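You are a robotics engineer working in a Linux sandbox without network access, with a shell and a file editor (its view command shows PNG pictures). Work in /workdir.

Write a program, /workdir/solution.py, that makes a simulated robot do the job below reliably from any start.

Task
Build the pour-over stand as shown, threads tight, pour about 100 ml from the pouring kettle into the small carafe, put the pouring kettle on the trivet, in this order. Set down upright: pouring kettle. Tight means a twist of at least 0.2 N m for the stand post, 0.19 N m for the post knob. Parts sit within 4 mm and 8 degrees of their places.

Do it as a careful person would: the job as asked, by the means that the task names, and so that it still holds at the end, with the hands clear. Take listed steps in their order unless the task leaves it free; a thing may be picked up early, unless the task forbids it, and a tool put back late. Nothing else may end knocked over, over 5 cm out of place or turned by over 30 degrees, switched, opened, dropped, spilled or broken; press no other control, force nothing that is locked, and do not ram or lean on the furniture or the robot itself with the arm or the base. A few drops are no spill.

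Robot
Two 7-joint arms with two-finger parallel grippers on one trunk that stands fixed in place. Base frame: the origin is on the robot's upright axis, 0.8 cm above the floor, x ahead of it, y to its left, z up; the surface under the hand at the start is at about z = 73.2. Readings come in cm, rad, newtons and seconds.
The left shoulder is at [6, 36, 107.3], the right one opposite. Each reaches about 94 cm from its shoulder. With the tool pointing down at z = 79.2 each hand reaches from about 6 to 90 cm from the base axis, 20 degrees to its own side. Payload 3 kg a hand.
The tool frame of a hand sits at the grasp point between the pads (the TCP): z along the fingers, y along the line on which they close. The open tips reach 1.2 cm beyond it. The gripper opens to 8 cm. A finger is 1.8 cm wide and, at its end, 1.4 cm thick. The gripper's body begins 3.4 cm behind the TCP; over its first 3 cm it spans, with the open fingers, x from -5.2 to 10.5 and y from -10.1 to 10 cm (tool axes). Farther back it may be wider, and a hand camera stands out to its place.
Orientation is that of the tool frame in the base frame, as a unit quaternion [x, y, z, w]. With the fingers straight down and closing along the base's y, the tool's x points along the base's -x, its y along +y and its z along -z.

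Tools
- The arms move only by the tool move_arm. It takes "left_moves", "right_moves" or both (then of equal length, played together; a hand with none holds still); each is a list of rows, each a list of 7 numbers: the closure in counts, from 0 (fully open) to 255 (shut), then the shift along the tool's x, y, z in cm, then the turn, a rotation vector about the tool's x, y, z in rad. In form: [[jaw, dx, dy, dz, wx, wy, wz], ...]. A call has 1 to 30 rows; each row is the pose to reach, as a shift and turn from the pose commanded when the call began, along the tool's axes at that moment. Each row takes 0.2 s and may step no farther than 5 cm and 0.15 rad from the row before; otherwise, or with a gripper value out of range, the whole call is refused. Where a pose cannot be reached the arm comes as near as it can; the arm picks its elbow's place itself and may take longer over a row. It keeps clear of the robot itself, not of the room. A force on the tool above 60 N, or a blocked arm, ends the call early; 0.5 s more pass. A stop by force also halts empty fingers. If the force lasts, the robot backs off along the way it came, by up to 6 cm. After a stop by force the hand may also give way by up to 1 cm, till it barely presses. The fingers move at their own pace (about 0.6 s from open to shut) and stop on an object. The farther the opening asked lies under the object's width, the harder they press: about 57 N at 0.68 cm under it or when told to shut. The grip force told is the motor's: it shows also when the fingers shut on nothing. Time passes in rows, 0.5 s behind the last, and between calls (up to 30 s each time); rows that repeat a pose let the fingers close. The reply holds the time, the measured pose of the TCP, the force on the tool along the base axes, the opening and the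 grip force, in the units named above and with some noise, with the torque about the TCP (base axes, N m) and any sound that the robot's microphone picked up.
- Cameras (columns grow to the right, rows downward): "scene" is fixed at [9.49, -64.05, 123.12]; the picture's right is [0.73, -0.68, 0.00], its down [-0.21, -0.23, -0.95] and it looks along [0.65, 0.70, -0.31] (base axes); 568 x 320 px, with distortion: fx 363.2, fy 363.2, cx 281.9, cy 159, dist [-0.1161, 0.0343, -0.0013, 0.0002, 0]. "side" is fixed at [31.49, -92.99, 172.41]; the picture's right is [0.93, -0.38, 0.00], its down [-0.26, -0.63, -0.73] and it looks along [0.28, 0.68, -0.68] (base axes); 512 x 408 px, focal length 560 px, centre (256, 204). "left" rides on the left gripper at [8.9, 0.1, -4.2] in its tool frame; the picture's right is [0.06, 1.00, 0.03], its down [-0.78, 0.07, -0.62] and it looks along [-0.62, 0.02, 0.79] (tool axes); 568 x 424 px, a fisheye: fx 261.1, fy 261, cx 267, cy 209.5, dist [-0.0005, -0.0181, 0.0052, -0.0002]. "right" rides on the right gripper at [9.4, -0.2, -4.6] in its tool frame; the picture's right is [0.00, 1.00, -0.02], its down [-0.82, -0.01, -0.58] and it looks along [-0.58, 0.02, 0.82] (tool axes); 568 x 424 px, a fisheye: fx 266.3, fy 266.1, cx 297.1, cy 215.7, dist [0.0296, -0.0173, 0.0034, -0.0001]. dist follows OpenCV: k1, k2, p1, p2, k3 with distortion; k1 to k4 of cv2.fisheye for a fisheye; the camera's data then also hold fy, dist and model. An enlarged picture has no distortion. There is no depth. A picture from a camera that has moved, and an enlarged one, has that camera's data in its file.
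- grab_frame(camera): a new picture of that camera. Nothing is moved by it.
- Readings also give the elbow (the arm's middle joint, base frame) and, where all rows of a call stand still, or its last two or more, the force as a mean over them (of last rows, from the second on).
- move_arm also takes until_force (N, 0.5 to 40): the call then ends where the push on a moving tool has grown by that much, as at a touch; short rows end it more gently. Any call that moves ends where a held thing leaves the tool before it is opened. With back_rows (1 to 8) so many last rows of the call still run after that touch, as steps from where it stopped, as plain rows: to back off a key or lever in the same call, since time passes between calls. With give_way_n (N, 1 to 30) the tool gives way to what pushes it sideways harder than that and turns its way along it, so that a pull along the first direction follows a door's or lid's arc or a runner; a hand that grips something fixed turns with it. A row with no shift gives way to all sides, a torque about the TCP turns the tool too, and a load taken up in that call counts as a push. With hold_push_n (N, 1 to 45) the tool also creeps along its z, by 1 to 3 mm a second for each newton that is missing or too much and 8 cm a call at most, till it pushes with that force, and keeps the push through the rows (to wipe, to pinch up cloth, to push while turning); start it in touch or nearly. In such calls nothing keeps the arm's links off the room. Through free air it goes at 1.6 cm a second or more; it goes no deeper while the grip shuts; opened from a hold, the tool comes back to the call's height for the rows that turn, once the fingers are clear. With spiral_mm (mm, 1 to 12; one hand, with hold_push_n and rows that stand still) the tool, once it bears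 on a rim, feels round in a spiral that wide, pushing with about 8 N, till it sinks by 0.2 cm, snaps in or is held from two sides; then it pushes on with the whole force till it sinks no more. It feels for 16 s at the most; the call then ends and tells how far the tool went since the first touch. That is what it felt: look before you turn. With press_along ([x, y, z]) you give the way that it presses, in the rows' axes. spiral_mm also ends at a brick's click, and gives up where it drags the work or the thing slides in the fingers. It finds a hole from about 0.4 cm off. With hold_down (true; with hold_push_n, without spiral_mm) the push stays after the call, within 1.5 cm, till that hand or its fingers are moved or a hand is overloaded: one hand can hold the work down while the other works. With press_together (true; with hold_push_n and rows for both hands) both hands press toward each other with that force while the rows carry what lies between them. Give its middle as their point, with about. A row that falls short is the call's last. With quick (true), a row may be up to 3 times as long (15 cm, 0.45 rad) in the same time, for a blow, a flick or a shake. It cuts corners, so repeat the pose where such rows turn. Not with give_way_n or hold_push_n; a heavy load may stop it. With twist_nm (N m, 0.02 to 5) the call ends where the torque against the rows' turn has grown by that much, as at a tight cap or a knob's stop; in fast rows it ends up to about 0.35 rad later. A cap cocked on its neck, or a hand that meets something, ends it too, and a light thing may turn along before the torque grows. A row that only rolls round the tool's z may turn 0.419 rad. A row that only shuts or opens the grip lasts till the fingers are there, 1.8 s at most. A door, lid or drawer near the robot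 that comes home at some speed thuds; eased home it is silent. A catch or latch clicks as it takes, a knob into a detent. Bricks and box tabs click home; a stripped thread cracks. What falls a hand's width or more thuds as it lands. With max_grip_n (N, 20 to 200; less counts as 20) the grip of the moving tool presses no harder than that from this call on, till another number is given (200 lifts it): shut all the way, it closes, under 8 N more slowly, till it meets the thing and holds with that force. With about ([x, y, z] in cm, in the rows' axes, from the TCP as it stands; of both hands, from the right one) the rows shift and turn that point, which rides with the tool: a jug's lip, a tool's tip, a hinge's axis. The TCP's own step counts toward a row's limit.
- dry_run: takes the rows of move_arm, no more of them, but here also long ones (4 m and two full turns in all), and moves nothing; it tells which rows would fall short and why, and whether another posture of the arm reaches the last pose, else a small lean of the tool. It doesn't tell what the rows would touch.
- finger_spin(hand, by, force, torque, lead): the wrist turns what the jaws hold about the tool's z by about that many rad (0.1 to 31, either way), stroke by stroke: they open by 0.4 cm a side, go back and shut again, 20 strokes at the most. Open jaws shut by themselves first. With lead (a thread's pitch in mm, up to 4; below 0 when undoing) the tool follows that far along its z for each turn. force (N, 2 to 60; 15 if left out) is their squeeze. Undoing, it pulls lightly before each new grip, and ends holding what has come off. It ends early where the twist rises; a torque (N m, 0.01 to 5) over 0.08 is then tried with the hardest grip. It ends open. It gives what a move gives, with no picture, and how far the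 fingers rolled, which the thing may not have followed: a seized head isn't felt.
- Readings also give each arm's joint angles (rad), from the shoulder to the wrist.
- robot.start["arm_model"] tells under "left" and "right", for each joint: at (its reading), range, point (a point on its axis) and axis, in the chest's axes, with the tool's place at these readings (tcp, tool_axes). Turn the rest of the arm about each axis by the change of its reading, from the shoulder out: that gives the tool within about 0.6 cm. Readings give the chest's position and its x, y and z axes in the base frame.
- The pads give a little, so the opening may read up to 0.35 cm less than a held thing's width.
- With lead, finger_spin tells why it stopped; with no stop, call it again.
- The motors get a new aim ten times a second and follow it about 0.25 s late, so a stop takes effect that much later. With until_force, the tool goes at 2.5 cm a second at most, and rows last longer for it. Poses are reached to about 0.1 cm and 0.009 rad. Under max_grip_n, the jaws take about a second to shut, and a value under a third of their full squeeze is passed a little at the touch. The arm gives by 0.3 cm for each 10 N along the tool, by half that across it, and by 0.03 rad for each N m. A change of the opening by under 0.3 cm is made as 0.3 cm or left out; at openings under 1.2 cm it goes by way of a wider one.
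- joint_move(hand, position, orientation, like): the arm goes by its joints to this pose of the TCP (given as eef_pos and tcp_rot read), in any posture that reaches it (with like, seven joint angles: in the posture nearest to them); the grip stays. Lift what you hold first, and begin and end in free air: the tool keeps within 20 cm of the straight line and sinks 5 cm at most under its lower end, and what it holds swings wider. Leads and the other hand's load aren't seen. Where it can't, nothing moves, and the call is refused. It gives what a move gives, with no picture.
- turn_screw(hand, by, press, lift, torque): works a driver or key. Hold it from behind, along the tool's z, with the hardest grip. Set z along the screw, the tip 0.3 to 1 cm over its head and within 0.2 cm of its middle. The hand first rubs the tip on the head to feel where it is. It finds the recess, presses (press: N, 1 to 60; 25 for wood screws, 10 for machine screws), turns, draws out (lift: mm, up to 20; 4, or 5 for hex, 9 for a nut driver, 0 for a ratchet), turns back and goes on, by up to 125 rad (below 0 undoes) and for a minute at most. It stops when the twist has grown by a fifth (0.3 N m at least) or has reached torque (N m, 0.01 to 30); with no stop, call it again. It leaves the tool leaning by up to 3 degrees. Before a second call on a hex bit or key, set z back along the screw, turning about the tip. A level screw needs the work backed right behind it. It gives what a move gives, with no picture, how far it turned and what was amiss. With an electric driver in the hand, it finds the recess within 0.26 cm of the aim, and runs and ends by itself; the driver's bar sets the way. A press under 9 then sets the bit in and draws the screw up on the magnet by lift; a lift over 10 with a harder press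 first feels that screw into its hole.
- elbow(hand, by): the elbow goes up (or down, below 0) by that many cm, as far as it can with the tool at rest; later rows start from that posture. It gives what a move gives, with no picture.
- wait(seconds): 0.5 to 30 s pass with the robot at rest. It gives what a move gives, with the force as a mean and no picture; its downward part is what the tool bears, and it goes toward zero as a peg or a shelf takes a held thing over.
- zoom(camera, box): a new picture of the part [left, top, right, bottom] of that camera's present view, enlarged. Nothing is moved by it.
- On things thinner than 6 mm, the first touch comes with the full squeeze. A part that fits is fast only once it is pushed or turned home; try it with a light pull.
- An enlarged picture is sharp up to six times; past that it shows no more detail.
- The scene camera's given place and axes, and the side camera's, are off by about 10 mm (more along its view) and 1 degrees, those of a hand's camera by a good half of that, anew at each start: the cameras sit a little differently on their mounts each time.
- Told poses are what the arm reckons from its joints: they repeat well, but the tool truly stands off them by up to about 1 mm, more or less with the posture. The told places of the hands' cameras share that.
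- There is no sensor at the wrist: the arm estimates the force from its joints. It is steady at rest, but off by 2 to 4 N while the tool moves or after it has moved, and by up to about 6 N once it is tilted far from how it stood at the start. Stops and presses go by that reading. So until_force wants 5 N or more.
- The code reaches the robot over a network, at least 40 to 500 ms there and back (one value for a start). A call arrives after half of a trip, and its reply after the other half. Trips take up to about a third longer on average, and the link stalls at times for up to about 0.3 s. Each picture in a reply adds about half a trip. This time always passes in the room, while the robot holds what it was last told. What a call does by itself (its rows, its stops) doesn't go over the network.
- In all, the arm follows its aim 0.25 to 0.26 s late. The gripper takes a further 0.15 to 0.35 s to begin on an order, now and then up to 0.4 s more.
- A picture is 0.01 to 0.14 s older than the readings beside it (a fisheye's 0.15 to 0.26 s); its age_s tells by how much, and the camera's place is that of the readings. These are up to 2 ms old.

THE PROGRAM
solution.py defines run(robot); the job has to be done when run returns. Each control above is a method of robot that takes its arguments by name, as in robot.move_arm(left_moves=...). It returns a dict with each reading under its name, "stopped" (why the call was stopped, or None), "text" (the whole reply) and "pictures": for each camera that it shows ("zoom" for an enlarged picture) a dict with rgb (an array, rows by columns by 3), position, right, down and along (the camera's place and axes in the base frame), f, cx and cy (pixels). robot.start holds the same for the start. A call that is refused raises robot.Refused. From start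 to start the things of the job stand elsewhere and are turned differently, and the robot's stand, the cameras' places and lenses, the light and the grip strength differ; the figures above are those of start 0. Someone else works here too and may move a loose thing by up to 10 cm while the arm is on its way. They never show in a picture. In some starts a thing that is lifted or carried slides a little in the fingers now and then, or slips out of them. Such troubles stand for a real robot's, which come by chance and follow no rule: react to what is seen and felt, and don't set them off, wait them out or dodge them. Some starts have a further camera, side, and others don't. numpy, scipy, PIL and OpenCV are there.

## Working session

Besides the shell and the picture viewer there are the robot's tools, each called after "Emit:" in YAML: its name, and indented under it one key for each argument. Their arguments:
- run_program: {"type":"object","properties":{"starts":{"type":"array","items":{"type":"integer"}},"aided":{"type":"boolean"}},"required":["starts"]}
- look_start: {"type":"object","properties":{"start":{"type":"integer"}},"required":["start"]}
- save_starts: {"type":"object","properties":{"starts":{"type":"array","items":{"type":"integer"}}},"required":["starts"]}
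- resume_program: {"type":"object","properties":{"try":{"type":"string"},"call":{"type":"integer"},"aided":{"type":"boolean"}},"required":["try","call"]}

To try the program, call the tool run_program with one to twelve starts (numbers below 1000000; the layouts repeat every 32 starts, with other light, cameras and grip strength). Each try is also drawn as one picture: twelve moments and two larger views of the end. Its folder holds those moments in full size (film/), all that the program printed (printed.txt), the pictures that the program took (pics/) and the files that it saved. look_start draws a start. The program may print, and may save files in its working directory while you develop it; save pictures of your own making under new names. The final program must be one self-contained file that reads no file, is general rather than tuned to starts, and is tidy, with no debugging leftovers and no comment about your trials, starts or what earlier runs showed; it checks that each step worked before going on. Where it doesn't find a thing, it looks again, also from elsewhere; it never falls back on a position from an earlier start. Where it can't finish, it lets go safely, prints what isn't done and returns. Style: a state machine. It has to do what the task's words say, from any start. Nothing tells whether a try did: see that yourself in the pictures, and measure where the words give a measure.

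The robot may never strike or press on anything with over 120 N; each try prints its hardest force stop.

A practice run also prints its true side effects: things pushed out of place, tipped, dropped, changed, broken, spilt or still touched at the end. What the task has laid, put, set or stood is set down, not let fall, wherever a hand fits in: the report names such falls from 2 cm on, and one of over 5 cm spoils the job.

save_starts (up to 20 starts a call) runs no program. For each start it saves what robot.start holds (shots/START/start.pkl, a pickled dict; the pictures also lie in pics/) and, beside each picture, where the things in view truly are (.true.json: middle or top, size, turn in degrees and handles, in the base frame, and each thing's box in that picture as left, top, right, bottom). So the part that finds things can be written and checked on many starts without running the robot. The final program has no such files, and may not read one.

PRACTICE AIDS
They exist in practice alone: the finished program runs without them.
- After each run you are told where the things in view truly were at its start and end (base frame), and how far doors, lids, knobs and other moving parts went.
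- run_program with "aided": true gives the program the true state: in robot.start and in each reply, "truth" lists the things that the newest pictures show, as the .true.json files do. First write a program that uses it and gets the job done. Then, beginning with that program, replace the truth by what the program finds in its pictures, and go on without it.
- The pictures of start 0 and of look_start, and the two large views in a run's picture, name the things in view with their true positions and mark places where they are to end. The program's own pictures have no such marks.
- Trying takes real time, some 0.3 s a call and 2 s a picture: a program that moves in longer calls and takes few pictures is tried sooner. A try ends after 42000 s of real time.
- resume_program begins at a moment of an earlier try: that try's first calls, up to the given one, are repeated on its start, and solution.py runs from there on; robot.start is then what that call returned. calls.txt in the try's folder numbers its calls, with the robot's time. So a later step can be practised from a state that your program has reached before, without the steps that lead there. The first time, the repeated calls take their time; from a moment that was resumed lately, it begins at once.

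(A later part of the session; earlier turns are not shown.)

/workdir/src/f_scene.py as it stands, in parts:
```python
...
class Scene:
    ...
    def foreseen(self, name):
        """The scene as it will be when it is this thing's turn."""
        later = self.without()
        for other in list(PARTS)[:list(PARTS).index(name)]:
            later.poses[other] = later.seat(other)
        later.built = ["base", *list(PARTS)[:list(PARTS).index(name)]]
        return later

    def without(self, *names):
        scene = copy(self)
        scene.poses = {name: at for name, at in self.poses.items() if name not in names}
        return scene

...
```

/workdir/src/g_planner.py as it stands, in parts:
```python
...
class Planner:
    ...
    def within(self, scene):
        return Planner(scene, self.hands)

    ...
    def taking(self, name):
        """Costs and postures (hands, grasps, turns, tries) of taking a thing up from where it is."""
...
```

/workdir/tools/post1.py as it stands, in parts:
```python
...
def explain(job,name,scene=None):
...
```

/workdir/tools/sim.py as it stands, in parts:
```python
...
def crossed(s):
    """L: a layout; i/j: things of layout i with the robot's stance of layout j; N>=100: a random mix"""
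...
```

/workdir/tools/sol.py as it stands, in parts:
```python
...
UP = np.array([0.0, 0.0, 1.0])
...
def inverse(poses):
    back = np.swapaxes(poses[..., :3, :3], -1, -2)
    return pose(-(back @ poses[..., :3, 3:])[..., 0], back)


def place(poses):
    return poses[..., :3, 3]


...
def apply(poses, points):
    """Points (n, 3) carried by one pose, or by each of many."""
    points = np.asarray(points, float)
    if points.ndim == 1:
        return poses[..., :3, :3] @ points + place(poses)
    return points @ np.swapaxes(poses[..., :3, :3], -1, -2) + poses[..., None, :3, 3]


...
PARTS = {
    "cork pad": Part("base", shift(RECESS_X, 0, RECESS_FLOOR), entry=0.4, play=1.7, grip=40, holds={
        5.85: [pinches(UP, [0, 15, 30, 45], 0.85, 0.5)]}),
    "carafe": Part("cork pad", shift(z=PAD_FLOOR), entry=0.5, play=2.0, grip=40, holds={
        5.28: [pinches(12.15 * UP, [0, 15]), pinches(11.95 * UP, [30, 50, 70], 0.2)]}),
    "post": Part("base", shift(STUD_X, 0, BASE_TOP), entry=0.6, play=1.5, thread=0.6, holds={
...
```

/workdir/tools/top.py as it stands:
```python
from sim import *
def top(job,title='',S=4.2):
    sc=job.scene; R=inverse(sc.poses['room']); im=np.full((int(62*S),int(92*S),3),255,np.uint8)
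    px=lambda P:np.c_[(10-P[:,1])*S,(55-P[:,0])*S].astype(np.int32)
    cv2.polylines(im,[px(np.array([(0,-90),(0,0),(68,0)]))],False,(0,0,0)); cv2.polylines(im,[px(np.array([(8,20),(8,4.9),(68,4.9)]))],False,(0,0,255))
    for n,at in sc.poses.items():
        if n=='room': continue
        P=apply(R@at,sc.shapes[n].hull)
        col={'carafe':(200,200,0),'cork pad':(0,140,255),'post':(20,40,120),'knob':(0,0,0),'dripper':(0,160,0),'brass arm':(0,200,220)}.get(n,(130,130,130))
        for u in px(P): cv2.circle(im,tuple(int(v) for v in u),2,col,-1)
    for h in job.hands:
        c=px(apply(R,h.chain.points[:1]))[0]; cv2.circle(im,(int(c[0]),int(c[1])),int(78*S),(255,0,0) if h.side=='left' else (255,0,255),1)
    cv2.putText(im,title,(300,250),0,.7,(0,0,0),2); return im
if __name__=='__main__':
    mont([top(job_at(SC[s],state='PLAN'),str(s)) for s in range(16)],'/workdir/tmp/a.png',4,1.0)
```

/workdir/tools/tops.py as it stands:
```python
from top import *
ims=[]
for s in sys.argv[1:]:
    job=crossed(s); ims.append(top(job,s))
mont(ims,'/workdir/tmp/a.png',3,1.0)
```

```bash
cd /workdir && cat src/c_things.py
```

```text
from b_shapes import *


# ---------------------------------------------------------------- the things of the job, each with its foot at z = 0

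PLAIN, BLACK, WHITE, WOOD, WARM, GREEN, GLASS = range(7)

BASE_TOP, RECESS_FLOOR, STUD_TOP, STUD_X, RECESS_X = 1.8, 1.4, 3.0, -6.04, 3.25
SPAN = RECESS_X - STUD_X
THREAD_LEAD, DRIPPER_TOP = 0.15, 7.1
PAD_FLOOR, POST_SHOULDER, POST_TOP, ARM_TOP, HUB_TOP, FLANGE, TRIVET_TOP = 1.0, 14.8, 17.9, 1.0, 2.0, 2.0, 0.8
CARAFE_INSIDE = [(1.7, 9.0), (2.4, 7.0), (3.0, 4.6), (2.95, 1.4), (2.15, 0.35), (0, 0.35)]
KETTLE_INSIDE = [(3.1, 10.0), (4.0, 0.9), (3.9, 0.3), (0, 0.3)]
HANDLE = frame([-8.8, 0, 2.25], [1.15, 0, 6.15], [1, 0, 0])
SPOUT = [(4.0, 1.6, 0.55), (4.9, 1.65, 0.55), (5.6, 2.1, 0.55), (6.2, 3.1, 0.53), (6.75, 4.8, 0.5), (7.15, 6.5, 0.48),
         (7.6, 7.9, 0.46), (8.3, 8.95, 0.44), (9.1, 9.42, 0.43), (9.8, 9.45, 0.42), (10.7, 9.15, 0.4)]
FINGER_EDGES = np.array([[(0.873, 0.943, -0.35), (0.873, 0.943, 0.85)], [(0.883, 1.432, -0.35), (0.883, 1.432, 0.8)],
                         [(0.712, 0.3, 1.215), (0.712, 1.2, 1.215)], [(-0.813, 0.2, -0.455), (-0.813, 0.75, -0.455)],
                         [(0.975, 1.644, -0.7), (0.975, 2.487, -2.0)], [(1.038, 2.526, -2.3), (1.038, 2.526, -3.1)],
                         [(-0.942, 0.889, -0.6), (-0.942, 1.369, -1.5)], [(1.405, -1.0, -3.321), (1.405, 0.8, -3.321)]])


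def finger_wire(gap):
    """The edges of the fingers and the palm that the hand's camera sees, in the tool's frame."""
    one = FINGER_EDGES + [0, gap / 2, 0]
    return Wire(np.concatenate([one, one * [1, -1, 1]]), 0.15)


def build_shapes():
    corners = [(x, y, 1.8) for x in (-7.45, 7.45) for y in (-4.2, 4.2)]
    base = plate(corners, [(None, 0), (0, 0), (0, BASE_TOP - 0.06)])
    recess = plate([(RECESS_X, 0, 3.08)], [(0, BASE_TOP), (0, RECESS_FLOOR), (None, RECESS_FLOOR)])
    ring = plate([(SPAN, 0, 2.3)], [(0, 0), (0, ARM_TOP)])
    blade = plate([(0, 0, 1.3), (SPAN, 0, 2.95)], [(0, 0), (0, ARM_TOP - 0.04)])
    return {
        "room": Wire([[(0, -70, 0), (0, 0, 0)], [(0, 0, 0), (45, 0, 0)], [(8, 4.1, 16.9), (45, 4.1, 16.9)],
                      [(8, 4.1, 16.9), (8, 30, 16.9)]], 1.0),
        "leaflet": Wire([[(0, -21, 0.2), (0, 21, 0.2)], [(0, 21, 0.2), (14, 21, 26.4)],
                         [(0, -21, 0.2), (14, -21, 26.4)], [(14, -21, 26.4), (14, 21, 26.4)]], 1.0),
        "base": Shape((np.concatenate([base, recess]), BLACK),
                      (lathe([(0.47, BASE_TOP), (0.45, STUD_TOP), (0, STUD_TOP)], shift(STUD_X), 16), PLAIN)),
        "trivet": Shape((lathe([(0, 0), (5, 0), (5, 0.7), (0, TRIVET_TOP)], sides=64), BLACK)),
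        "cork pad": Shape((lathe([(0, 0), (3, 0), (3, 1), (2.95, 1.4), (2.8, 1.4), (2.6, PAD_FLOOR),
                                  (0, PAD_FLOOR)]), WARM), fine=0.1),
        "carafe": Shape((lathe([(0, 0), (2.5, 0), (3.28, 1.3), (3.33, 2.5), (3.34, 4.6), (3.0, 5.8), (2.47, 7.4),
                                (2.02, 9), (2.03, 10.3), (2.22, 11), (2.45, 11.85), (2.61, 11.89), (2.68, 12.08),
                                (2.61, 12.22), (2.47, 12.28), (2.33, 12.22), (2.3, 12.04), (1.73, 10.3)]
                               + CARAFE_INSIDE), GLASS)),
        "post": Shape((lathe([(0, 0), (1.9, 0), (1.9, 0.3), (1.2, 1.3)], sides=32), WARM),
                      (lathe([(1.1, 1.3), (1.1, POST_SHOULDER), (0.5, POST_SHOULDER)], sides=32), WOOD),
                      (lathe([(0.5, POST_SHOULDER), (0.48, POST_TOP), (0, POST_TOP)], sides=24), PLAIN), fine=0.15),
        "brass arm": Shape((np.concatenate([ring[:1], blade, ring[::-1]]), WARM),
                           (lathe([(1.3, ARM_TOP), (1.3, HUB_TOP), (0.62, HUB_TOP), (0.56, 0)], sides=32), WARM),
                           fine=0.15),
        "knob": Shape((lathe([(0, 0), (1.39, 0), (1.39, 1.35), (1.18, 1.72), (0.6, 1.86), (0, 1.9)], sides=32), BLACK),
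                      fine=0.1),
        "dripper": Shape((lathe([(0, 0), (2.2, 0), (2.2, FLANGE), (2.9, FLANGE), (2.9, 2.5), (2.35, 2.5), (2.45, 2.85),
                                 (4.68, 6.92), (4.5, 7.05)], sides=64), GREEN),
                         (lathe([(4.5, 7.05), (2.1, 2.9), (0.7, 0.6)], sides=64), WHITE)),
        "kettle": Shape((lathe([(0, 0), (4.1, 0), (4.22, 0.9), (3.3, 9.8)], sides=64), WHITE),
                        (lathe([(3.3, 9.8), (3.35, 10.1)] + KETTLE_INSIDE, sides=64), PLAIN),
                        (lathe([(0, 0), (1.02, 0), (1.02, 6.25), (0, 6.25)], HANDLE, 24), WOOD),
                        (tube([(-7.6, 8.4, 0.38), (-7.2, 8.85, 0.38), (-6.7, 9.05, 0.38), (-3.6, 8.7, 0.38)]), BLACK),
                        (tube(SPOUT), WHITE)),
    }


def pinches(point, tilts, depth=0.0, rise=0.0):
    """Tool poses that close along y on a point, leaning from straight down by these degrees, either way round."""
    tilts = np.radians(tilts)
    poses = shift(z=rise * abs(np.sin(tilts))) @ pose(point) @ turn(y=np.pi - tilts) @ shift(z=-depth)
    return np.concatenate([poses, poses @ turn(z=np.pi)])


@dataclass
class Part:
    """Where a thing goes and how it is held: pinches for each width, of which the very first is the best."""
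    parent: str
    seat: np.ndarray
    entry: float
    play: float
    holds: dict
    thread: float = 0.0
    grip: float = 200.0
    round: bool = True

    def __post_init__(self):
        self.grasps = np.concatenate([grasps for group in self.holds.values() for grasps in group])
        self.widths = np.repeat(list(self.holds), [sum(map(len, group)) for group in self.holds.values()])
        self.openings = np.minimum(self.widths + self.play, 8)
        self.for_seat = np.arange(len(self.grasps)) < (1 if self.thread else np.sum(self.widths == self.widths[0]))


PARTS = {
    "cork pad": Part("base", shift(RECESS_X, 0, RECESS_FLOOR), entry=0.4, play=1.7, grip=40, holds={
        5.85: [pinches(UP, [0, 15, 30, 45], 0.85, 0.5)]}),
    "carafe": Part("cork pad", shift(z=PAD_FLOOR), entry=0.5, play=2.0, grip=40, holds={
        5.28: [pinches(12.15 * UP, [0, 15]), pinches(11.95 * UP, [30, 50, 70], 0.2)]}),
    "post": Part("base", shift(STUD_X, 0, BASE_TOP), entry=0.6, play=1.5, thread=0.6, holds={
        2.1: [pinches(14.9 * UP, [0])[:1]]
        + [pinches(z * UP, [45, 60, 75, 90, 110, 130], 0.2 + z / 30) for z in (3, 6.5, 10, 13.5)]}),
    "brass arm": Part("post", shift(z=POST_SHOULDER), entry=3.1, play=1.65, round=False, holds={
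        2.55: [turn(z=a) @ pinches(2.4 * UP, [0, -13, 13, -26, 26], 0.1, 0.6) for a in (1.57, 1.17, 1.97, 0)]}),
    "knob": Part("post", shift(z=POST_SHOULDER + HUB_TOP), entry=0.3, play=1.75, thread=0.8, holds={
        2.65: [pinches(0.75 * UP, [0, 15, 30, 45], 0.75, 0.7)]}),
    "dripper": Part("brass arm", shift(SPAN, 0, -1.3), entry=2.3, play=2.0, grip=40, holds={
        0.5: [shift(0, 3.95, 5.85) @ turn(x=-0.49) @ pinches(0 * UP, [0, -20, 20, -40, 40], 0, 0.3)]}),
    "kettle": Part("trivet", shift(z=TRIVET_TOP), entry=1.0, play=1.9, round=False, holds={
        2.0: [HANDLE @ turn(z=side * a) @ pinches(4.9 * UP, tilts, 0.3)
              for a, tilts in ((1.2, [50, 70]), (1.02, [37, 60]), (0.8, [20]), (0.3, [10, 50])) for side in (1, -1)],
        6.85: [turn(z=a) @ pinches(9.0 * UP, [0, -20, 20]) for a in (0, -0.8, 0.8)]}),
}
STUD = Part("base", np.eye(4), entry=0, play=2.0, holds={
    0.9: [shift(STUD_X) @ all_round(24) @ grasp for grasp in pinches(3.45 * UP, [0, 13, -13], 0, 0.6)[:3]]})
```

```bash
cd /workdir/tools && timeout 500 python tops.py 193 195 210 220 223 22 2>&1 | tail -3; cat > p2.py <<'E'
from post1 import *
for s in sys.argv[1:]:
    job=crossed(s); print('==',s); sc=job.scene.foreseen('post'); explain(job,'post',sc)
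    loose=[o for o in PARTS if o not in sc.built and o not in('kettle','post')]
    print(' bare'); explain(job,'post',sc.without(*loose))
E
timeout 500 python p2.py 193 195 210 220 223 2>&1 | cut -c1-200 | grep -v "^   "
```

```text
== 193
post room pose [11.84 -1.86  1.9 ] [ 0.84 -0.54 -0.05] n 1176 at 0 -0.0 lift 0 back 0 liked 0
 taking [inf inf] [0 0]
 bare
post room pose [11.84 -1.86  1.9 ] [ 0.84 -0.54 -0.05] n 1176 at 16 2.12 lift 16 back 14 liked 12
 taking [inf inf] [0 0]
== 195
post room pose [ 9.46 -6.83  1.9 ] [ 0.96  0.28 -0.05] n 1176 at 0 0.13 lift 0 back 0 liked 0
 taking [inf inf] [0 0]
 bare
post room pose [ 9.46 -6.83  1.9 ] [ 0.96  0.28 -0.05] n 1176 at 0 0.13 lift 0 back 0 liked 0
 taking [inf inf] [0 0]
== 210
post room pose [16.2  -6.69  1.9 ] [-0.85  0.53 -0.05] n 1176 at 1 0.55 lift 1 back 1 liked 1
 taking [inf inf] [0 0]
 bare
post room pose [16.2  -6.69  1.9 ] [-0.85  0.53 -0.05] n 1176 at 1 0.55 lift 1 back 1 liked 1
 taking [inf inf] [0 0]
== 220
post room pose [-0.39  2.6   1.9 ] [ 0.83 -0.56 -0.05] n 1176 at 2 0.77 lift 2 back 2 liked 2
 taking [inf inf] [0 0]
 bare
post room pose [-0.39  2.6   1.9 ] [ 0.83 -0.56 -0.05] n 1176 at 2 0.77 lift 2 back 2 liked 2
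 taking [inf inf] [0 0]
== 223
post room pose [15.96 -6.03  1.9 ] [-0.87  0.49 -0.05] n 1176 at 0 0.06 lift 0 back 0 liked 0
 taking [inf inf] [0 0]
 bare
post room pose [15.96 -6.03  1.9 ] [-0.87  0.49 -0.05] n 1176 at 0 0.06 lift 0 back 0 liked 0
 taking [inf inf] [0 0]
```

View /workdir/tmp/a.png

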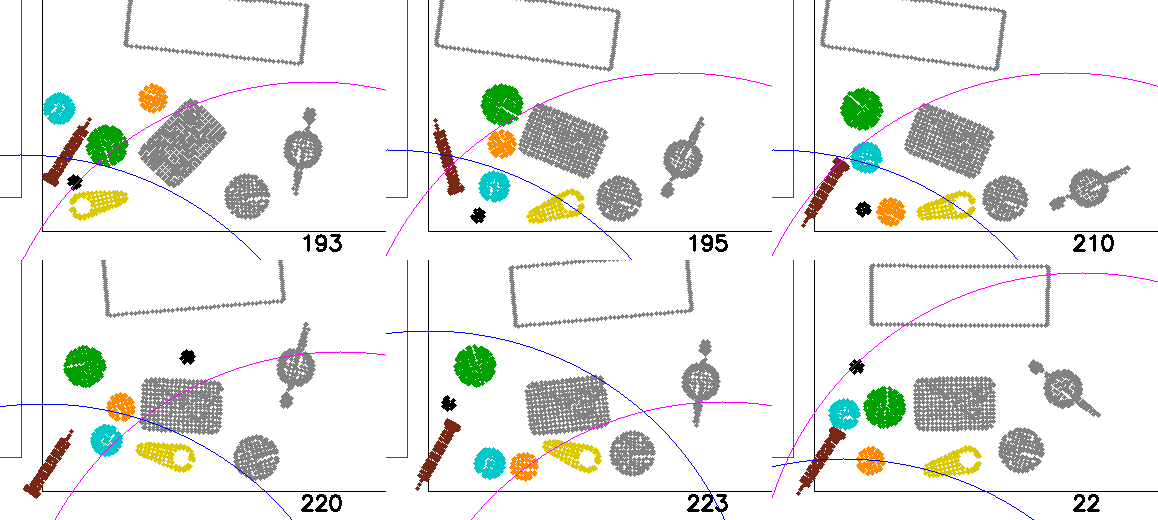

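```bash
cd /workdir && cat src/f_scene.py
```

```text
from e_kinematics import *


# ---------------------------------------------------------------- where things are

LYING = {"post": shift(-9, 0, 1.9) @ turn(y=np.radians(93)), "dripper": shift(-3.3, 0, 2.07) @ turn(y=np.radians(70)),
         "carafe": shift(-6, 0, 3.7) @ turn(y=np.radians(95)), "knob": shift(-1, 0, 1.35) @ turn(y=np.pi / 2)}
FURNITURE = {"counter": ((8, 4.1, -80), (70, 200, 16.9)), "its handles": ((5.5, 8.5, -80), (8, 200, 13)),
             "things on it": ((36, 4.9, 0), (70, 200, 60)), "wall cabinet": ((31, 3, 60), (70, 200, 200))}
ROUGH_TABLE = 73.8
AHEAD = np.array([(5, -105, ROUGH_TABLE), (115, 105, ROUGH_TABLE)])
TABLE_SPOTS = np.mgrid[2:38, -70:-2, 0:1].reshape(3, -1).T
LOOSE = ["kettle", "trivet", "dripper", "brass arm", "post", "cork pad", "carafe", "knob"]


def wedge_distance(points, right_end, left_end):
    """Distance from a leaflet that leans back from its front edge at x = 0."""
    x, y, z = np.moveaxis(points, -1, 0)
    return np.max([0.47 * z - 0.88 * x, z - 26.5, right_end - y, y - left_end], 0)


class Scene:
    """The poses of the room and of the things that rest in it."""

    def __init__(self):
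        self.shapes, self.poses, self.built = build_shapes(), {}, ["base"]
        self.clutter = np.zeros((0, 3))

    @property
    def table(self):
        return self.poses["room"][2, 3]

    def solids(self, *but):
        return [(self.shapes[name], at) for name, at in self.poses.items()
                if name not in but and isinstance(self.shapes[name], Shape)]

    def move(self, name, at):
        """Sets a thing's pose; all that is built goes along with a part of the stand."""
        for other in self.built if name in self.built else ():
            if other != name:
                self.poses[other] = at @ inverse(self.poses[name]) @ self.poses[other]
        self.poses[name] = at

    def seat(self, name):
        return self.poses[PARTS[name].parent] @ PARTS[name].seat

    def add_to_stand(self, name):
        if name != "kettle":
            self.poses[name], self.built = self.seat(name), list(dict.fromkeys([*self.built, name]))

    def headroom(self, points):
        """How far points are over the table or, down to a little under its top, beyond its edges."""
        x, y, z = np.moveaxis(apply(inverse(self.poses["room"]), points), -1, 0)
        return np.clip(np.maximum(-x, y) - 0.7, z, z + 12)

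    def clearance(self, middles, radii, but=(), depth=40):
        """For each set of balls (sets, balls, 3), the least distance from the furniture and the things, up to 5 cm.
        Beside the leaflet, the table counts as free to this depth."""
        room = apply(inverse(self.poses["room"]), middles)
        beside_leaflet = apply(inverse(self.poses["room"]) @ self.poses["leaflet"], [0, -21, 0])[1]
        least = np.min([*(box_distance(room, *box) for box in FURNITURE.values()), 68 - room[..., 0],
                        wedge_distance(room - [depth, 0, 0], -200, beside_leaflet),
                        wedge_distance(apply(inverse(self.poses["leaflet"]), middles), -21, 21)], 0)
        least = np.minimum((least - radii).min(1) - 0.5, 5)
        low, high = middles.min(1), middles.max(1)
        for shape, at in self.solids(*but):
            near = box_distance(apply(at, shape.middle), low, high) < shape.radius + np.max(radii) + least
            gaps = shape.distance(apply(inverse(at), middles[near])) - radii
            least[near] = np.minimum(least[near], gaps.min(1))
        return least

    def free_places(self, name):
        """Poses on the bare table in which a thing can be put down for a while: (places, turns, 4, 4)."""
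        spots = apply(self.poses["room"], np.mgrid[4:32:1.5, -70:-6:1.5, 0:1].reshape(3, -1).T)
        room = np.minimum(apply(inverse(self.poses["room"]), spots)[:, 0] + 3, 11)
        room = np.minimum(room, -2 - apply(inverse(self.poses["room"]), spots)[:, 1])
        for points in [apply(at, other.hull) for other, at in self.solids(name)] + [self.clutter]:
            room = np.minimum(room, norm(spots[:, None, :2] - points[:, :2]).min(1, initial=11))
        merit, chosen = np.where(room > 3.5, room - 0.1 * norm(spots[:, :2] - [56, 0]), -np.inf), []
        while len(chosen) < 6 and np.isfinite(merit.max()):
            chosen.append(spots[merit.argmax()])
            merit[norm(spots - chosen[-1]) < 10] = -np.inf
        spots, is_round = pose(np.reshape(chosen, (-1, 1, 3))), PARTS[name].round
        rests = all_round(1 if is_round else 12) @ shift(-self.shapes[name].middle[0])
        if name == "post" and abs(self.poses.get(name, LYING[name])[2, 2]) < 0.5:
            rests = np.concatenate([rests, all_round(16) @ LYING[name]])
        poses = (spots @ rests).reshape(-1, 4, 4)
        return poses[[self.stands_free(name, at) for at in poses], None] @ all_round(12 if is_round else 1)

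    def stands_free(self, name, at):
        """Whether the thing would be clear of all others, with its foot on the bare table."""
        hull = apply(at, self.shapes[name].hull)
        foot = hull[hull[:, 2] < self.table + 0.8]
        return (norm(foot[:, None, :2] - self.clutter[:, :2]).min(initial=9) > 1
                and self.clearance(hull[None], 0, [name])[0] > 1.5
                and np.all(apply(inverse(self.poses["room"]), foot)[:, :2] * [1, -1] > 1))

    def foreseen(self, name):
        """The scene as it will be when it is this thing's turn."""
        later = self.without()
        for other in list(PARTS)[:list(PARTS).index(name)]:
            later.poses[other] = later.seat(other)
        later.built = ["base", *list(PARTS)[:list(PARTS).index(name)]]
        return later

    def without(self, *names):
        scene = copy(self)
        scene.poses = {name: at for name, at in self.poses.items() if name not in names}
        return scene

    def note_clutter(self, pictures):
        """Marks where the table is covered by something that is no thing of the job."""
        spots = apply(self.poses["room"], np.mgrid[1.5:38, -80:-1.5, 0:1].reshape(3, -1).T)
        votes = np.zeros(len(spots))
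        for picture in pictures:
            seen = in_sight(picture, spots, self.solids()) & (self.clearance(spots[:, None], 0) > 1.5)
            if seen.any():
                votes[seen] += 0.4 - picture.tones(spots[seen])[:, WARM]
        self.clutter = spots[votes > 0.5]

    def overlaps(self, name, at, but):
        points = apply(at, self.shapes[name].hull)
        return np.mean(self.clearance(points[:, None], 0, [*but, *self.built * (name in self.built)], 68) < 0.25) > 0.1

    def is_seated(self, name):
        """Whether a thing is in its place, or on its thread over it."""
        off, middle = inverse(self.seat(name)) @ self.poses[name], self.shapes[name].middle * UP
        aside, leeway = apply(off, middle) - middle, {"kettle": 0.8, "dripper": 0.7, "carafe": 0.55}.get(name, 0.45)
        return bool(norm(aside[:2]) < leeway and abs(aside[2]) < PARTS[name].thread + 0.5
                    and off[2, 2] > np.cos(0.045 if name == "carafe" else 0.12)
                    and (name != "brass arm" or abs(yaw_of(off)) < 0.06))

    def likeness(self, name, at, pictures, covers):
        """How well the pictures bear the pose out, with 1 for just well enough; None if it is out of sight."""
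        shares = support(self.shapes[name], at, pictures, covers)
        if shares is None:
            return None
        return shares[0] / 0.45 if name == "carafe" else shares[0] * ramp(shares[1], -0.5, 0.3) / 0.66

    def refit(self, name, at, pictures, covers, reaches=(0.8, 0.4, 0.2, 0.12)):
        """A resting thing's pose, made to fit the pictures."""
        lying = abs(at[2, 2]) < 0.9
        turns = lying or name in ("base", "kettle") or (name == "brass arm" and name not in self.built)
        axes = frame(apply(at, self.shapes[name].middle), UP, at[:3, 2 if lying else 0])
        on_thread = name in ("post", "knob") and name not in self.built and at[2, 3] > self.table + 1
        freedom = (2, 2, 0.3 * (lying or on_thread), 0, 0.05 * lying, 0.2 * turns)
        at = fit(self.shapes[name], at, pictures, freedom, covers, axes, reaches)
        if lying and name == "post":  # neither end can lie in the table
            foot, top = np.maximum(apply(at, [0 * UP, POST_SHOULDER * UP]), [-np.inf, -np.inf, self.table + 0.95])
            return frame(foot, top - foot, at[:3, 0])
        return at

    def refit_held(self, name, hold, picture, far=False):
        """The likeness of a thing between the fingers, and how it sits there after a small or a far slide or turn."""
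        shape, tool = self.shapes[name], picture.tool
        if far:
            pivot, swing = np.meshgrid(np.arange(-1.2, 1.2, 0.07),
                                       [0] if PARTS[name].round else np.linspace(-0.4, 0.4, 11))
            holds = turn(y=pivot.ravel()) @ turn(*np.outer(hold[:3, 2], swing)) @ hold
            slides = np.mgrid[-2:2:0.3, 0:1, -2:2:0.3].reshape(3, -1).T @ tool[:3, :3].T
            starts = likeliest(shape, tool @ holds, slides, [picture], 8)
        else:
            starts = [*shift(z=[0, -0.35, -0.7, -1.1, 0.4]) @ tool @ hold,
                      *tool @ turn(y=[-0.25, -0.1, 0.1, 0.25]) @ hold, *tool @ shift(x=[-0.5, 0.5]) @ hold]
        poses = [fit(shape, start, [picture], (0.1, 0.03, 0.2, 0.01, 0.04, 0.03), (), tool, (0.3, 0.15, 0.08))
                 for start in starts]
        merit = [(self.likeness(name, at, [picture], ()) or 0) * (1 - 0.03 * min(np.sqrt(k), 3))
                 for k, at in enumerate(poses)]
        seen = inverse(tool) @ poses[np.argmax(merit)]
        if name == "carafe" and unit(place(picture.camera.mount)) @ hold[:3, 2] > 0.9:
            seen = seen @ shift(z=(inverse(seen) @ hold)[2, 3])  # seen from its end, glass doesn't show its distance
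        return max(merit), seen

    def moved(self, pictures, covers=()):
        """The loose things that should be in plain sight in the pictures, but are not where they were seen."""
        names = []
        for name in (name for name in LOOSE if name in self.poses and name not in self.built):
            hull, hiding = apply(self.poses[name], self.shapes[name].hull), [*self.solids(name), *covers]
            showing = [picture for picture in pictures if in_sight(picture, hull, hiding).mean() > 0.7]
            at = self.refit(name, self.poses[name], showing, hiding, (0.5, 0.25))
            likeness = self.likeness(name, at, showing, hiding)
            if (likeness or 2) < 1.1: dev("around", name=name, like=likeness)  # DEV
            if likeness is not None and likeness < 0.8:
                names.append(name)
        return names

    def on_table(self, name, sweep, covers):
        """Poses in which the swept pictures may show the thing resting on the table."""
        shape, pictures, turns = self.shapes[name], sweep.pictures, np.arange(60) * np.pi / 30
        starts = sweep.find(shape, np.eye(4), turns if name in ("base", "kettle", "brass arm") else np.zeros(1), 6)
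        if name in LYING:
            lying = [self.refit(name, at, pictures, covers) for at in sweep.find(shape, LYING[name], turns, 8)]
            lying.sort(key=lambda at: self.likeness(name, at, pictures, covers) or 0)
            offsets = np.mgrid[-0.7:0.8:0.7, -0.9:1:0.3, -4:4.1:0.5].reshape(3, -1).T
            for at in lying[-2:]:
                turned = at @ pose(shape.middle) @ turn(x=np.linspace(-0.15, 0.15, 9)) @ pose(-shape.middle)
                starts += [at, *likeliest(shape, turned, offsets @ at[:3, :3].T, pictures, 3)]
        return [self.refit(name, at, pictures, covers) for at in starts]

    def near_seat(self, name, pictures, covers):
        """Poses in which the pictures may show the thing at its seat, or stuck on the way there."""
        shape, part = self.shapes[name], PARTS[name]
        starts = [*shift(z=[0, part.thread + part.entry]) @ self.seat(name)]
        if name == "brass arm":
            swing, droop = np.mgrid[-3.1:3.1:0.06, 0.04:0.3:0.1].reshape(2, -1)
            heights = np.outer(np.arange(0, 3, 0.4), UP)
            starts += [*likeliest(shape, starts[0] @ turn(z=swing) @ turn(y=droop), heights, pictures, 5)]
        return [fit(shape, at, pictures, (0.5, 0.5, 0.5, 0.1, 0.1, 0.2 * (not part.round)), covers) for at in starts]

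    def search(self, names, pictures, middle, span, least=1.15):
        """Looks for the things within the span of a point and at their seats. Gives those that it doesn't find."""
        for picture in pictures:
            picture.gauge(apply(self.poses["room"], TABLE_SPOTS))
        sweep, missing = Sweep(pictures, middle - span, middle + span, self.table), list(names)
        for name in names:
            covers = self.solids(*(other for other in missing if other != "base" or name == "base"))
            found = [at for at in self.on_table(name, sweep, covers) if not self.overlaps(name, at, missing)]
            if name in PARTS and PARTS[name].parent in self.built:
                found += self.near_seat(name, pictures, covers)
            merit = [self.likeness(name, at, pictures, covers) or 0 for at in found]
            dev("search", name=name, merit=sorted(merit)[:-4:-1])  # DEV
            if max(merit, default=0) >= least:
                self.move(name, found[np.argmax(merit)])
                missing.remove(name)
                hull = apply(self.poses[name], self.shapes[name].hull)
                self.clutter = self.clutter[norm(self.clutter[:, None, :2] - hull[:, :2]).min(1) > 1.5]
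        return missing

    def roughly(self, name, poses, pictures, least):
        """The best fit from among the poses, to pictures that need not yet agree with each other."""
        shape, merit, reaches = self.shapes[name], [], (1.8, 0.9, 0.5, 0.3)
        poses = [fit(shape, at, pictures, (3, 3, 1, 0, 0, 0.15), reaches=reaches) for at in poses]
        for at in poses:
            seen = [picture.shows(apply(at, shape.hull)).mean() for picture in pictures]
            own = [fit(shape, at, [picture], (1, 1, 1, 0.01, 0.01, 0.01), reaches=reaches) for picture in pictures]
            likeness = [self.likeness(name, its, [picture], ()) or 0 for its, picture in zip(own, pictures)]
            merit.append(np.dot(seen, likeness) / max(sum(seen), 1))
        dev("room", name=name, merit=merit)  # DEV
        if max(merit) < least:
            raise Trouble(f"the {name} was not found")
        return poses[np.argmax(merit)]

    def find_room(self, pictures, least):
        """Finds the table's corner anywhere ahead of the robot, the base on the table and the leaflet behind it."""

        def swept(name, area, yaws):
            for picture in pictures:
                picture.gauge(area)
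            sweep = Sweep(pictures, area.min(0) - 15, area.max(0) + 15, ROUGH_TABLE, 0.8, 1.1)
            return sweep.find(self.shapes[name], np.eye(4), yaws, 8)

        room = self.roughly("room", swept("room", AHEAD, np.arange(-1.4, 1.4, 0.035)), pictures, least + 0.2)
        bases = swept("base", apply(room, TABLE_SPOTS), np.arange(48) * np.pi / 24)
        base = self.roughly("base", bases, pictures, least)
        behind, aside, yaw = np.mgrid[6:32, -20:21, -0.6:0.61:0.05].reshape(3, -1)
        tries = pose(place(base), room[:3, :3]) @ shift(behind, aside) @ turn(z=yaw)
        points, tangents, _ = (v[::3] for v in self.shapes["leaflet"].edges)
        points, tangents = apply(tries, points), apply(pose(rotation=tries[:, :3, :3]), tangents)
        score = sum((picture.edginess(points, tangents, 1.1) * picture.shows(points)).sum(1) for picture in pictures)
        leaflet = self.roughly("leaflet", tries[np.argsort(-score)[:4]], pictures, least)
        self.poses = {"base": base, "room": room, "leaflet": leaflet}

    def refit_room(self, pictures):
        for name in ("room", "leaflet"):
            self.poses[name][2, 3] = self.poses["base"][2, 3]
            self.poses[name] = fit(self.shapes[name], self.poses[name], pictures, (1, 1, 0, 0, 0, 0.03),
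                                   reaches=(2, 1, 0.5))
```

```bash
cd /workdir && cat src/e_kinematics.py
```

```text
from d_vision import *


# ---------------------------------------------------------------- the robot

STRETCHED, STROKE = 0.6, 4.0


def filled(low, high, radius, margin=0.0):
    """Balls (x, y, z, radius) that fill a box."""
    ticks = [np.linspace(a + radius, b - radius, int((b - a - 2 * radius) / (1.3 * radius) + 1.9))
             for a, b in zip(low, high)]
    return np.stack(np.meshgrid(*ticks, radius + margin), -1).reshape(-1, 4)


FINGER = np.concatenate([filled((-0.9, 0, -0.9), (0.9, 1.43, 1.2), 0.5),
                         filled((-1.05, 1.0, -3.4), (1.05, 2.55, -1.0), 0.75)])
PALM = np.concatenate([filled((-3.1, -10.2, -10.8), (3.1, 10.2, -3.4), 1.9, 0.5),
                       filled((-5.2, -1.6, -8.1), (-2.0, 1.6, -4.4), 1.6, 0.6),
                       filled((3.0, -1.6, -8.6), (11.8, 1.6, -3.5), 1.6, 0.6)])
HAND_BULK = np.array([(0, 0, -26, 5.5), (0, 0, -20, 5.5), (0, 0, -14, 5.5), (0, 0, -7, 5), (0, -6, -7, 4.7),
                      (0, 6, -7, 4.7), (9, 0, -6, 2.9), (0, 0, -1, 2.5)])
FOREARM = np.array([(38, 0, 9), (30, 0, 6.5), (23, 0, 6.5), (16, 5, 6), (8, 8, 5.3), (0, 8, 5.5), (8, 0, 5), (0, 0, 6)])


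def hand_balls(gap):
    """Balls that fill the fingers and then the palm, in the tool's frame."""
    finger = FINGER + [0, gap / 2, 0, 0]
    return np.concatenate([finger, finger * [1, -1, 1, 1], PALM])


class Chain:
    """One arm's joints, from the robot's arm model. Works on many postures at once."""

    def __init__(self, start, side):
        model = start["arm_model"][side]
        chest = pose(start["chest position"], np.transpose(start["chest axes"]))
        self.home = np.array(model["at"])
        self.low, self.high = np.transpose(model["range"])
        self.points = apply(chest, model["point"])
        self.axes = unit(model["axis"]) @ chest[:3, :3].T
        self.tool = chest @ frame(model["tcp"], model["tool_axes"][2], model["tool_axes"][0])
        self.forearm = FOREARM[:, :2] * [1, -1] * np.sign((self.points[3] - self.points[4]) @ self.axes[4])
        self.cross = np.array([np.cross(np.eye(3), axis) for axis in self.axes])

    def forward(self, q):
        """The tool's pose, and a point on each joint's axis with that axis."""
        rotation, offset = np.tile(np.eye(3), (len(q), 1, 1)), np.zeros((len(q), 3))
        points, axes = np.empty((2, len(q), 7, 3))
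        for j, cross in enumerate(self.cross):
            angle = (q[:, j] - self.home[j])[:, None, None]
            points[:, j], axes[:, j] = rotation @ self.points[j] + offset, rotation @ self.axes[j]
            rotation = rotation @ (np.eye(3) + np.sin(angle) * cross + (1 - np.cos(angle)) * (cross @ cross))
            offset = points[:, j] - rotation @ self.points[j]
        return pose(offset, rotation) @ self.tool, points, axes

    def bulk(self, q):
        """Middles and radii of coarse balls round the forearm and then the hand."""
        tools, points, axes = self.forward(q)
        forearm = points[:, 4:5] + self.forearm @ axes[:, 4:6]
        return np.concatenate([forearm, apply(tools, HAND_BULK[:, :3])], 1), np.r_[FOREARM[:, 2], HAND_BULK[:, 3]]

    def step(self, q, goals, damping=1e-4, drift=None):
        """The least joint motion toward the goals (as the robot's own solver takes it), and the error before it."""
        tools, points, axes = self.forward(q)
        error = np.concatenate([(place(goals) - place(tools)) / 100, rotvec(goals @ inverse(tools))], -1)[..., None]
        across = np.concatenate([np.cross(axes, place(tools)[:, None] - points) / 100, axes], -1)
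        jacobian = np.swapaxes(across, 1, 2)
        drift = np.zeros(q.shape + (1,)) if drift is None else drift[..., None]
        pull = np.linalg.solve(jacobian @ across + damping * np.eye(6), error - jacobian @ drift)
        change, miss = (across @ pull + drift)[..., 0], norm(error[:, :3, 0]) * 100 + norm(error[:, 3:, 0]) * 10
        return change * np.minimum(1, 0.5 / (norm(change)[:, None] + 1e-9)), miss

    def slack(self, q):
        """How far each posture is from a joint's end or from a stretched arm."""
        return np.minimum(np.minimum(q - self.low, self.high - q).min(-1), q[..., 3] - STRETCHED)

    def track(self, q, goals, rounds=4):
        """The postures after short straight moves to the goals, and their slack (below 0 if they don't arrive)."""
        for _ in range(rounds):
            change, miss = self.step(q, goals)
            q = q + change
        return q, np.where(miss < 0.3, self.slack(q), -1)

    def tool_at(self, posture):
        return self.forward(posture[None])[0][0]

    def led(self, posture, tool):
        """The posture after the tool has been led straight to this pose."""
        start = self.tool_at(posture)
        for share in np.linspace(0, 1, 15):
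            posture = self.track(posture[None], blend(start, tool, share)[None], 2)[0][0]
        return posture

    def solve(self, goals, rounds=24):
        """Several postures for each goal that keep off the joints' ends, and their slack."""
        arms = (0, 0.2, 0, 1.8, 0, 1.2), (0.3, 0.4, 0, 1.9, -1.7, 1.0), (-0.3, 0.4, 0, 1.9, 1.7, 1.0)
        seeds = np.array([(*arm, wrist) for arm in arms for wrist in (0.7, -2.2)])
        q, goals = np.tile(seeds, (len(goals), 1)), np.repeat(goals, len(seeds), 0)
        away = place(goals) - self.points[0]
        q[:, 0] += self.axes[0, 2] * np.arctan2(away[:, 1], away[:, 0])
        low = np.where(np.arange(7) == 3, STRETCHED, self.low)
        for _ in range(rounds):
            drift = np.maximum(self.low + 0.7 - q, 0) - np.maximum(q - self.high + 0.7, 0)
            drift[:, 2] -= 0.2 * q[:, 2]
            q = np.clip(q + self.step(q, goals, 2e-3, 0.5 * drift)[0], low, self.high)
        q, slack = self.track(q, goals, 3)
        return q.reshape(-1, len(seeds), 7), slack.reshape(-1, len(seeds))


class Trouble(Exception):
    """A step did not work out; lost names the things that have to be looked for anew."""

    def __init__(self, message, *lost):
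        super().__init__(message)
        self.lost = lost


class Hand:
    """One arm of the robot with its gripper and camera, and what it holds."""

    def __init__(self, robot, side):
        self.robot, self.side, self.chain = robot, side, Chain(robot.start, side)
        self.outward = np.sign(self.chain.points[0, 1])
        self.other = self.held = self.hold = self.way_out = None
        self.note(robot.start)
        self.camera = Camera(robot.start["pictures"][side], self.tool)
        self.jaw = 0

    def note(self, reply):
        """Takes in the readings of a reply, and gives the reason why its call was stopped."""
        self.reply = reply
        self.tool = pose(self.reading("eef_pos"), Rotation.from_quat(self.reading("tcp_rot")).as_matrix())
        self.q, self.gap = np.array(self.reading("joint angles")), self.reading("finger_gap")
        return reply.get("stopped")

    def reading(self, name):
        return self.reply[f"{self.side}_{name}"]

    def play(self, steps, **options):
        rows = [[self.jaw, *row] for row in np.c_[place(steps), rotvec(steps)].tolist()]
        return self.note(self.robot.move_arm(**{f"{self.side}_moves": rows}, **options))

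    def stay(self, rows, **options):
        return self.play(shift(np.zeros(rows)), **options)

    def grip(self, opening, force=200):
        self.jaw = round(255 * (1 - opening / 8))
        self.stay(1, max_grip_n=force)

    def follow(self, waypoints, pace, **options):
        """Goes smoothly through the poses, at that share of the top speed. Gives the reason for a stop."""
        way = np.array([self.tool, *waypoints])
        far, angle = apart(way[:-1], way[1:])
        marks = np.r_[0, np.cumsum(np.maximum(far / 5, angle / 0.15) / pace + 1e-6)]
        calls = int(marks[-1] / 17) + 1
        rows = int(marks[-1] / calls * np.pi / 2) + 1
        eased = (1 - np.cos(np.pi * np.minimum(np.arange(1, rows + 3) / rows, 1))) / 2
        start = way[0]
        for call in range(calls):
            index = np.interp((call + eased) / calls * marks[-1], marks, np.arange(len(way)))
            i = np.minimum(index.astype(int), len(way) - 2)
            poses = blend(way[i], way[i + 1], (index - i)[:, None])
            if stopped := self.play(inverse(start) @ poses, **options):
                return stopped
            start = poses[-1]
        return None

    def glide(self, waypoints, pace, **options):
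        """Follows the poses through free air, and makes sure of arriving."""
        stopped = self.follow(waypoints, pace, **options)
        far, angle = apart(self.tool, waypoints[-1])
        if stopped or far > 1.2 or angle > 0.06:
            raise Trouble(f"the {self.side} hand did not arrive: {stopped or 'out of reach'}")

    def swing(self, start, goal):
        """Goes by the joints between postures. A long or refused move is halved, and at last made by rows."""
        tool, length = self.chain.tool_at(goal), abs(goal - start)[:6].max()
        if length < 1.2:
            orientation = Rotation.from_matrix(tool[:3, :3]).as_quat()
            with suppress(self.robot.Refused):
                if stopped := self.note(self.robot.joint_move(hand=self.side, position=place(tool).tolist(),
                                                              orientation=orientation.tolist(), like=goal.tolist())):
                    raise Trouble(f"the {self.side} hand did not arrive: {stopped}")
                return
        if length < 0.2:
            self.glide(self.chain.forward(np.linspace(start, goal, 5)[1:])[0], 0.3, until_force=12)
        else:
            self.swing(start, (start + goal) / 2)
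            self.swing((start + goal) / 2, goal)

    def roll(self, angle, step, lift=0.0, **options):
        """Draws back by the lift and turns about the tool's z, by at most that step in each row."""
        angles = np.r_[0, np.linspace(0, angle, int(abs(angle) / step) + 2)]
        return self.play(shift(z=-lift) @ turn(z=angles), **options)

    def wound(self):
        """How far the wrist has come in a stroke that lies in the middle of its range."""
        chain = self.chain
        sense = np.sign(chain.axes[6] @ chain.tool[:3, 2])
        return sense * (self.q[6] - (chain.low[6] + chain.high[6]) / 2) + STROKE / 2

    def press_down(self, force, rows, **options):
        return self.stay(rows, hold_push_n=force, press_along=(-self.tool[2, :3]).tolist(), **options)

    def look(self, points=None):
        """A picture enlarged round the points, or the camera's whole view."""
        box = None if points is None else self.camera.box(self.tool, points)
        if box is None:
            shot = self.robot.grab_frame(camera=self.side)["pictures"][self.side]
        else:
            shot = self.robot.zoom(camera=self.side, box=box)["pictures"]["zoom"]
        return Picture(shot, self.camera, self.gap, self.other.chain.bulk(self.other.q[None]))
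```

```bash
cd /workdir/tools && cat > p3.py <<'E'
from post1 import *
for s in range(32):
    job=crossed(str(s)); sc=job.scene.foreseen('post'); loose=[o for o in PARTS if o not in sc.built and o not in('kettle','post')]
    sc=sc.without(*loose); R=inverse(sc.poses['room']); at=R@sc.poses['post']
    t=job.planner.within(sc).taking('post')[0]
    print(s,'foot',apply(at,0*UP)[:2].round(1),'top',apply(at,17.9*UP)[:2].round(1),'up' if at[2,2]>.9 else 'lying','base',place(R@sc.poses['base'])[:2].round(1),'n',np.isfinite(t).any(3).sum((1,2)),t.min((1,2,3)).round(1))
E
timeout 550 python p3.py; grep -c . ../tmp/sim_d.txt
```

```text
0 foot [18.4 -1.8] top [ 0.7 -4.5] lying base [ 20.3 -33.3] n [6 4] [2.7 2.4]
1 foot [ 22.  -16.5] top [ 9.9 -3.3] lying base [ 20.5 -33.1] n [17  0] [2.4 inf]
2 foot [  6.4 -13.7] top [11.6  3.4] lying base [ 20.5 -35.9] n [10  6] [7.5 8.1]
3 foot [10.  -8.5] top [-3.3  3.5] lying base [ 20.6 -33.4] n [17  0] [1.3 inf]
4 foot [  9.  -13.4] top [ 24.6 -22.1] lying base [ 21. -35.] n [17  0] [2.4 inf]
5 foot [ 28.2 -23.6] top [38.8 -9.2] lying base [ 20.2 -34.3] n [7 0] [2.8 inf]
6 foot [ 9.7 -9.2] top [25.3 -0.5] lying base [ 21. -34.] n [6 1] [3.1 3.8]
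7 foot [16.7  1.4] top [31.5 -8.6] lying base [ 20.2 -34.6] n [2 0] [3.2 inf]
8 foot [ 10.5 -23.6] top [ 23.6 -11.4] lying base [ 21.5 -32.2] n [ 7 17] [3.3 2.7]
9 foot [  3.5 -12.5] top [ 20.1 -19.2] lying base [ 21.  -33.8] n [17 24] [2.4 2.2]
10 foot [ 10.3 -12.2] top [2.1 3.6] lying base [ 20.4 -33.2] n [10  0] [2.6 inf]
11 foot [ 6.  -7.4] top [20.6  2.8] lying base [ 20.1 -34.9] n [5 0] [3.2 inf]
12 foot [-4.1 -2.8] top [13.7 -2.2] lying base [ 20.4 -33.5] n [13 12] [2.7 2.8]
13 foot [ 16.2 -20.2] top [10.4 -3.3] lying base [ 19.5 -33.3] n [17  0] [2.4 inf]
14 foot [17.3  2.6] top [  6.1 -11.4] lying base [ 19.6 -33.9] n [10  5] [7.3 7.4]
15 foot [19.   0.1] top [ 17.9 -17.8] lying base [ 20.8 -33.4] n [15  0] [2.3 inf]
16 foot [10.7 -1.6] top [ 11.9 -19.5] lying base [ 20.7 -34.4] n [18 10] [2.3 2.4]
17 foot [-1.8 -0.8] top [ 12.6 -11.4] lying base [ 20.  -35.6] n [13  0] [2.2 inf]
18 foot [ 38.  -15.1] top [ 20.4 -17.7] lying base [ 20.9 -32.6] n [19  0] [2.3 inf]
19 foot [ 12.2 -21. ] top [ 29.8 -17.8] lying base [ 20.8 -34.8] n [17  0] [2.7 inf]
20 foot [ 23.1 -17.4] top [  5.8 -22.1] lying base [ 20.9 -33.4] n [18 22] [2.4 2.6]
21 foot [6.7 2.2] top [ -1.2 -13.8] lying base [ 20.4 -34.6] n [15 12] [2.3 2.3]
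22 foot [14.1 -5.8] top [-0.9  3.9] lying base [ 20.7 -33.5] n [5 0] [2.2 inf]
23 foot [3.2 3.5] top [ 11.  -12.6] lying base [ 20.5 -34.5] n [15  0] [2.3 inf]
24 foot [ 26.2 -19.7] top [ 34.9 -35.3] lying base [ 19.4 -32.9] n [6 0] [3.1 inf]
25 foot [  5.1 -13. ] top [  5.1 -13. ] up base [ 20.3 -33.2] n [166 149] [0.8 0.9]
26 foot [14.5 -2.2] top [-3.3 -4.1] lying base [ 20.8 -35.5] n [12  6] [2.7 2.2]
27 foot [-0.6  1.7] top [ 11.3 -11.7] lying base [ 19.8 -34.6] n [12  0] [2.3 inf]
28 foot [ 14.  -15.1] top [15.   2.7] lying base [ 21.7 -34.6] n [10  0] [2.5 inf]
29 foot [ 12.3 -21.7] top [24.5 -8.6] lying base [ 20.2 -32.9] n [20  7] [2.6 3. ]
30 foot [  6.2 -18.6] top [12.1 -1.7] lying base [ 21.3 -36.6] n [17  1] [2.3 4.3]
31 foot [ 11.9 -14.8] top [-3.8 -6.2] lying base [ 19.7 -32.8] n [26 23] [2.5 2.5]
54
```

```bash
cd /workdir; sleep 575; wc -l tmp/sim_d.txt
```

```text
107 tmp/sim_d.txt
```

```bash
cd /workdir && sleep 575; wc -l tmp/sim_d.txt
```

```text
146 tmp/sim_d.txt
```

```bash
cd /workdir && sleep 575; wc -l tmp/sim_d.txt;  grep "TROUBLE\|CRASH\|\[" tmp/sim_d.txt | sed 's/(PLAN: no way was found to take the post) //' | cut -c1-200 | head -60
```

```text
183 tmp/sim_d.txt
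193 cork:R3.3 cara:Lv(6)13.0 cara:R1.6 (PLAN: no way was found to take the post) TROUBLE | swing 35 cpu 13
195 cara:Rv(19)8.4 cork:R3.1 cara:R1.6 (PLAN: no way was found to take the post) TROUBLE | swing 18 cpu 12
210 cork:R1.8 cara:R1.6 (PLAN: no way was found to take the post) TROUBLE | swing 13 cpu 8
220 base:Rv(20)0.0 knob:Rv(6)10.2 cara:Rv(14)8.6 cork:L3.2 cara:R1.6 (PLAN: no way was found to take the post) TROUBLE | swing 51 cpu 22
223 cork:L2.7 cara:L1.6 (PLAN: no way was found to take the post) TROUBLE | swing 29 cpu 8
250 cork:R1.8 cara:L2.4 (PLAN: no way was found to take the post) TROUBLE | swing 19 cpu 8
272 cork:L1.8 cara:L1.6 (PLAN: no way was found to take the post) TROUBLE | swing 18 cpu 8
276 drip:Rv(20)11.4 cara:Rv(7)8.8 cork:R2.1 cara:R1.6 (PLAN: no way was found to take the post) TROUBLE | swing 41 cpu 18
281 base:Rv(20)0.0 cork:R2.1 cara:R1.9 (PLAN: no way was found to take the post) TROUBLE | swing 17 cpu 8
319 (PLAN: no way was found to take the cork pad) (PLAN: no way was found to take the cork pad) TROUBLE | swing 0 cpu 12
346 (PLAN: no way was found to take the cork pad) (PLAN: no way was found to take the cork pad) TROUBLE | swing 0 cpu 10
```

```bash
cd /workdir; pgrep -fc "sim.py"; sleep 240; wc -l tmp/sim_d.txt; grep "TROUBLE\|CRASH\|\[" tmp/sim_d.txt | cut -d' ' -f1 | tr '\n' ' '; echo; grep -v TROUBLE tmp/sim_d.txt | grep -o "([A-Z]*: [^)]*)" | sort | uniq -c; cd tools; timeout 200 python tops.py 250 272 276 281 319 346 2>&1 | tail -3
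```

```text
0
200 tmp/sim_d.txt
193 195 210 220 223 250 272 276 281 319 346 368 377 
      6 (CARRY: no way was found to carry the kettle)
      1 (PICK: no free way was found for the left arm)
```

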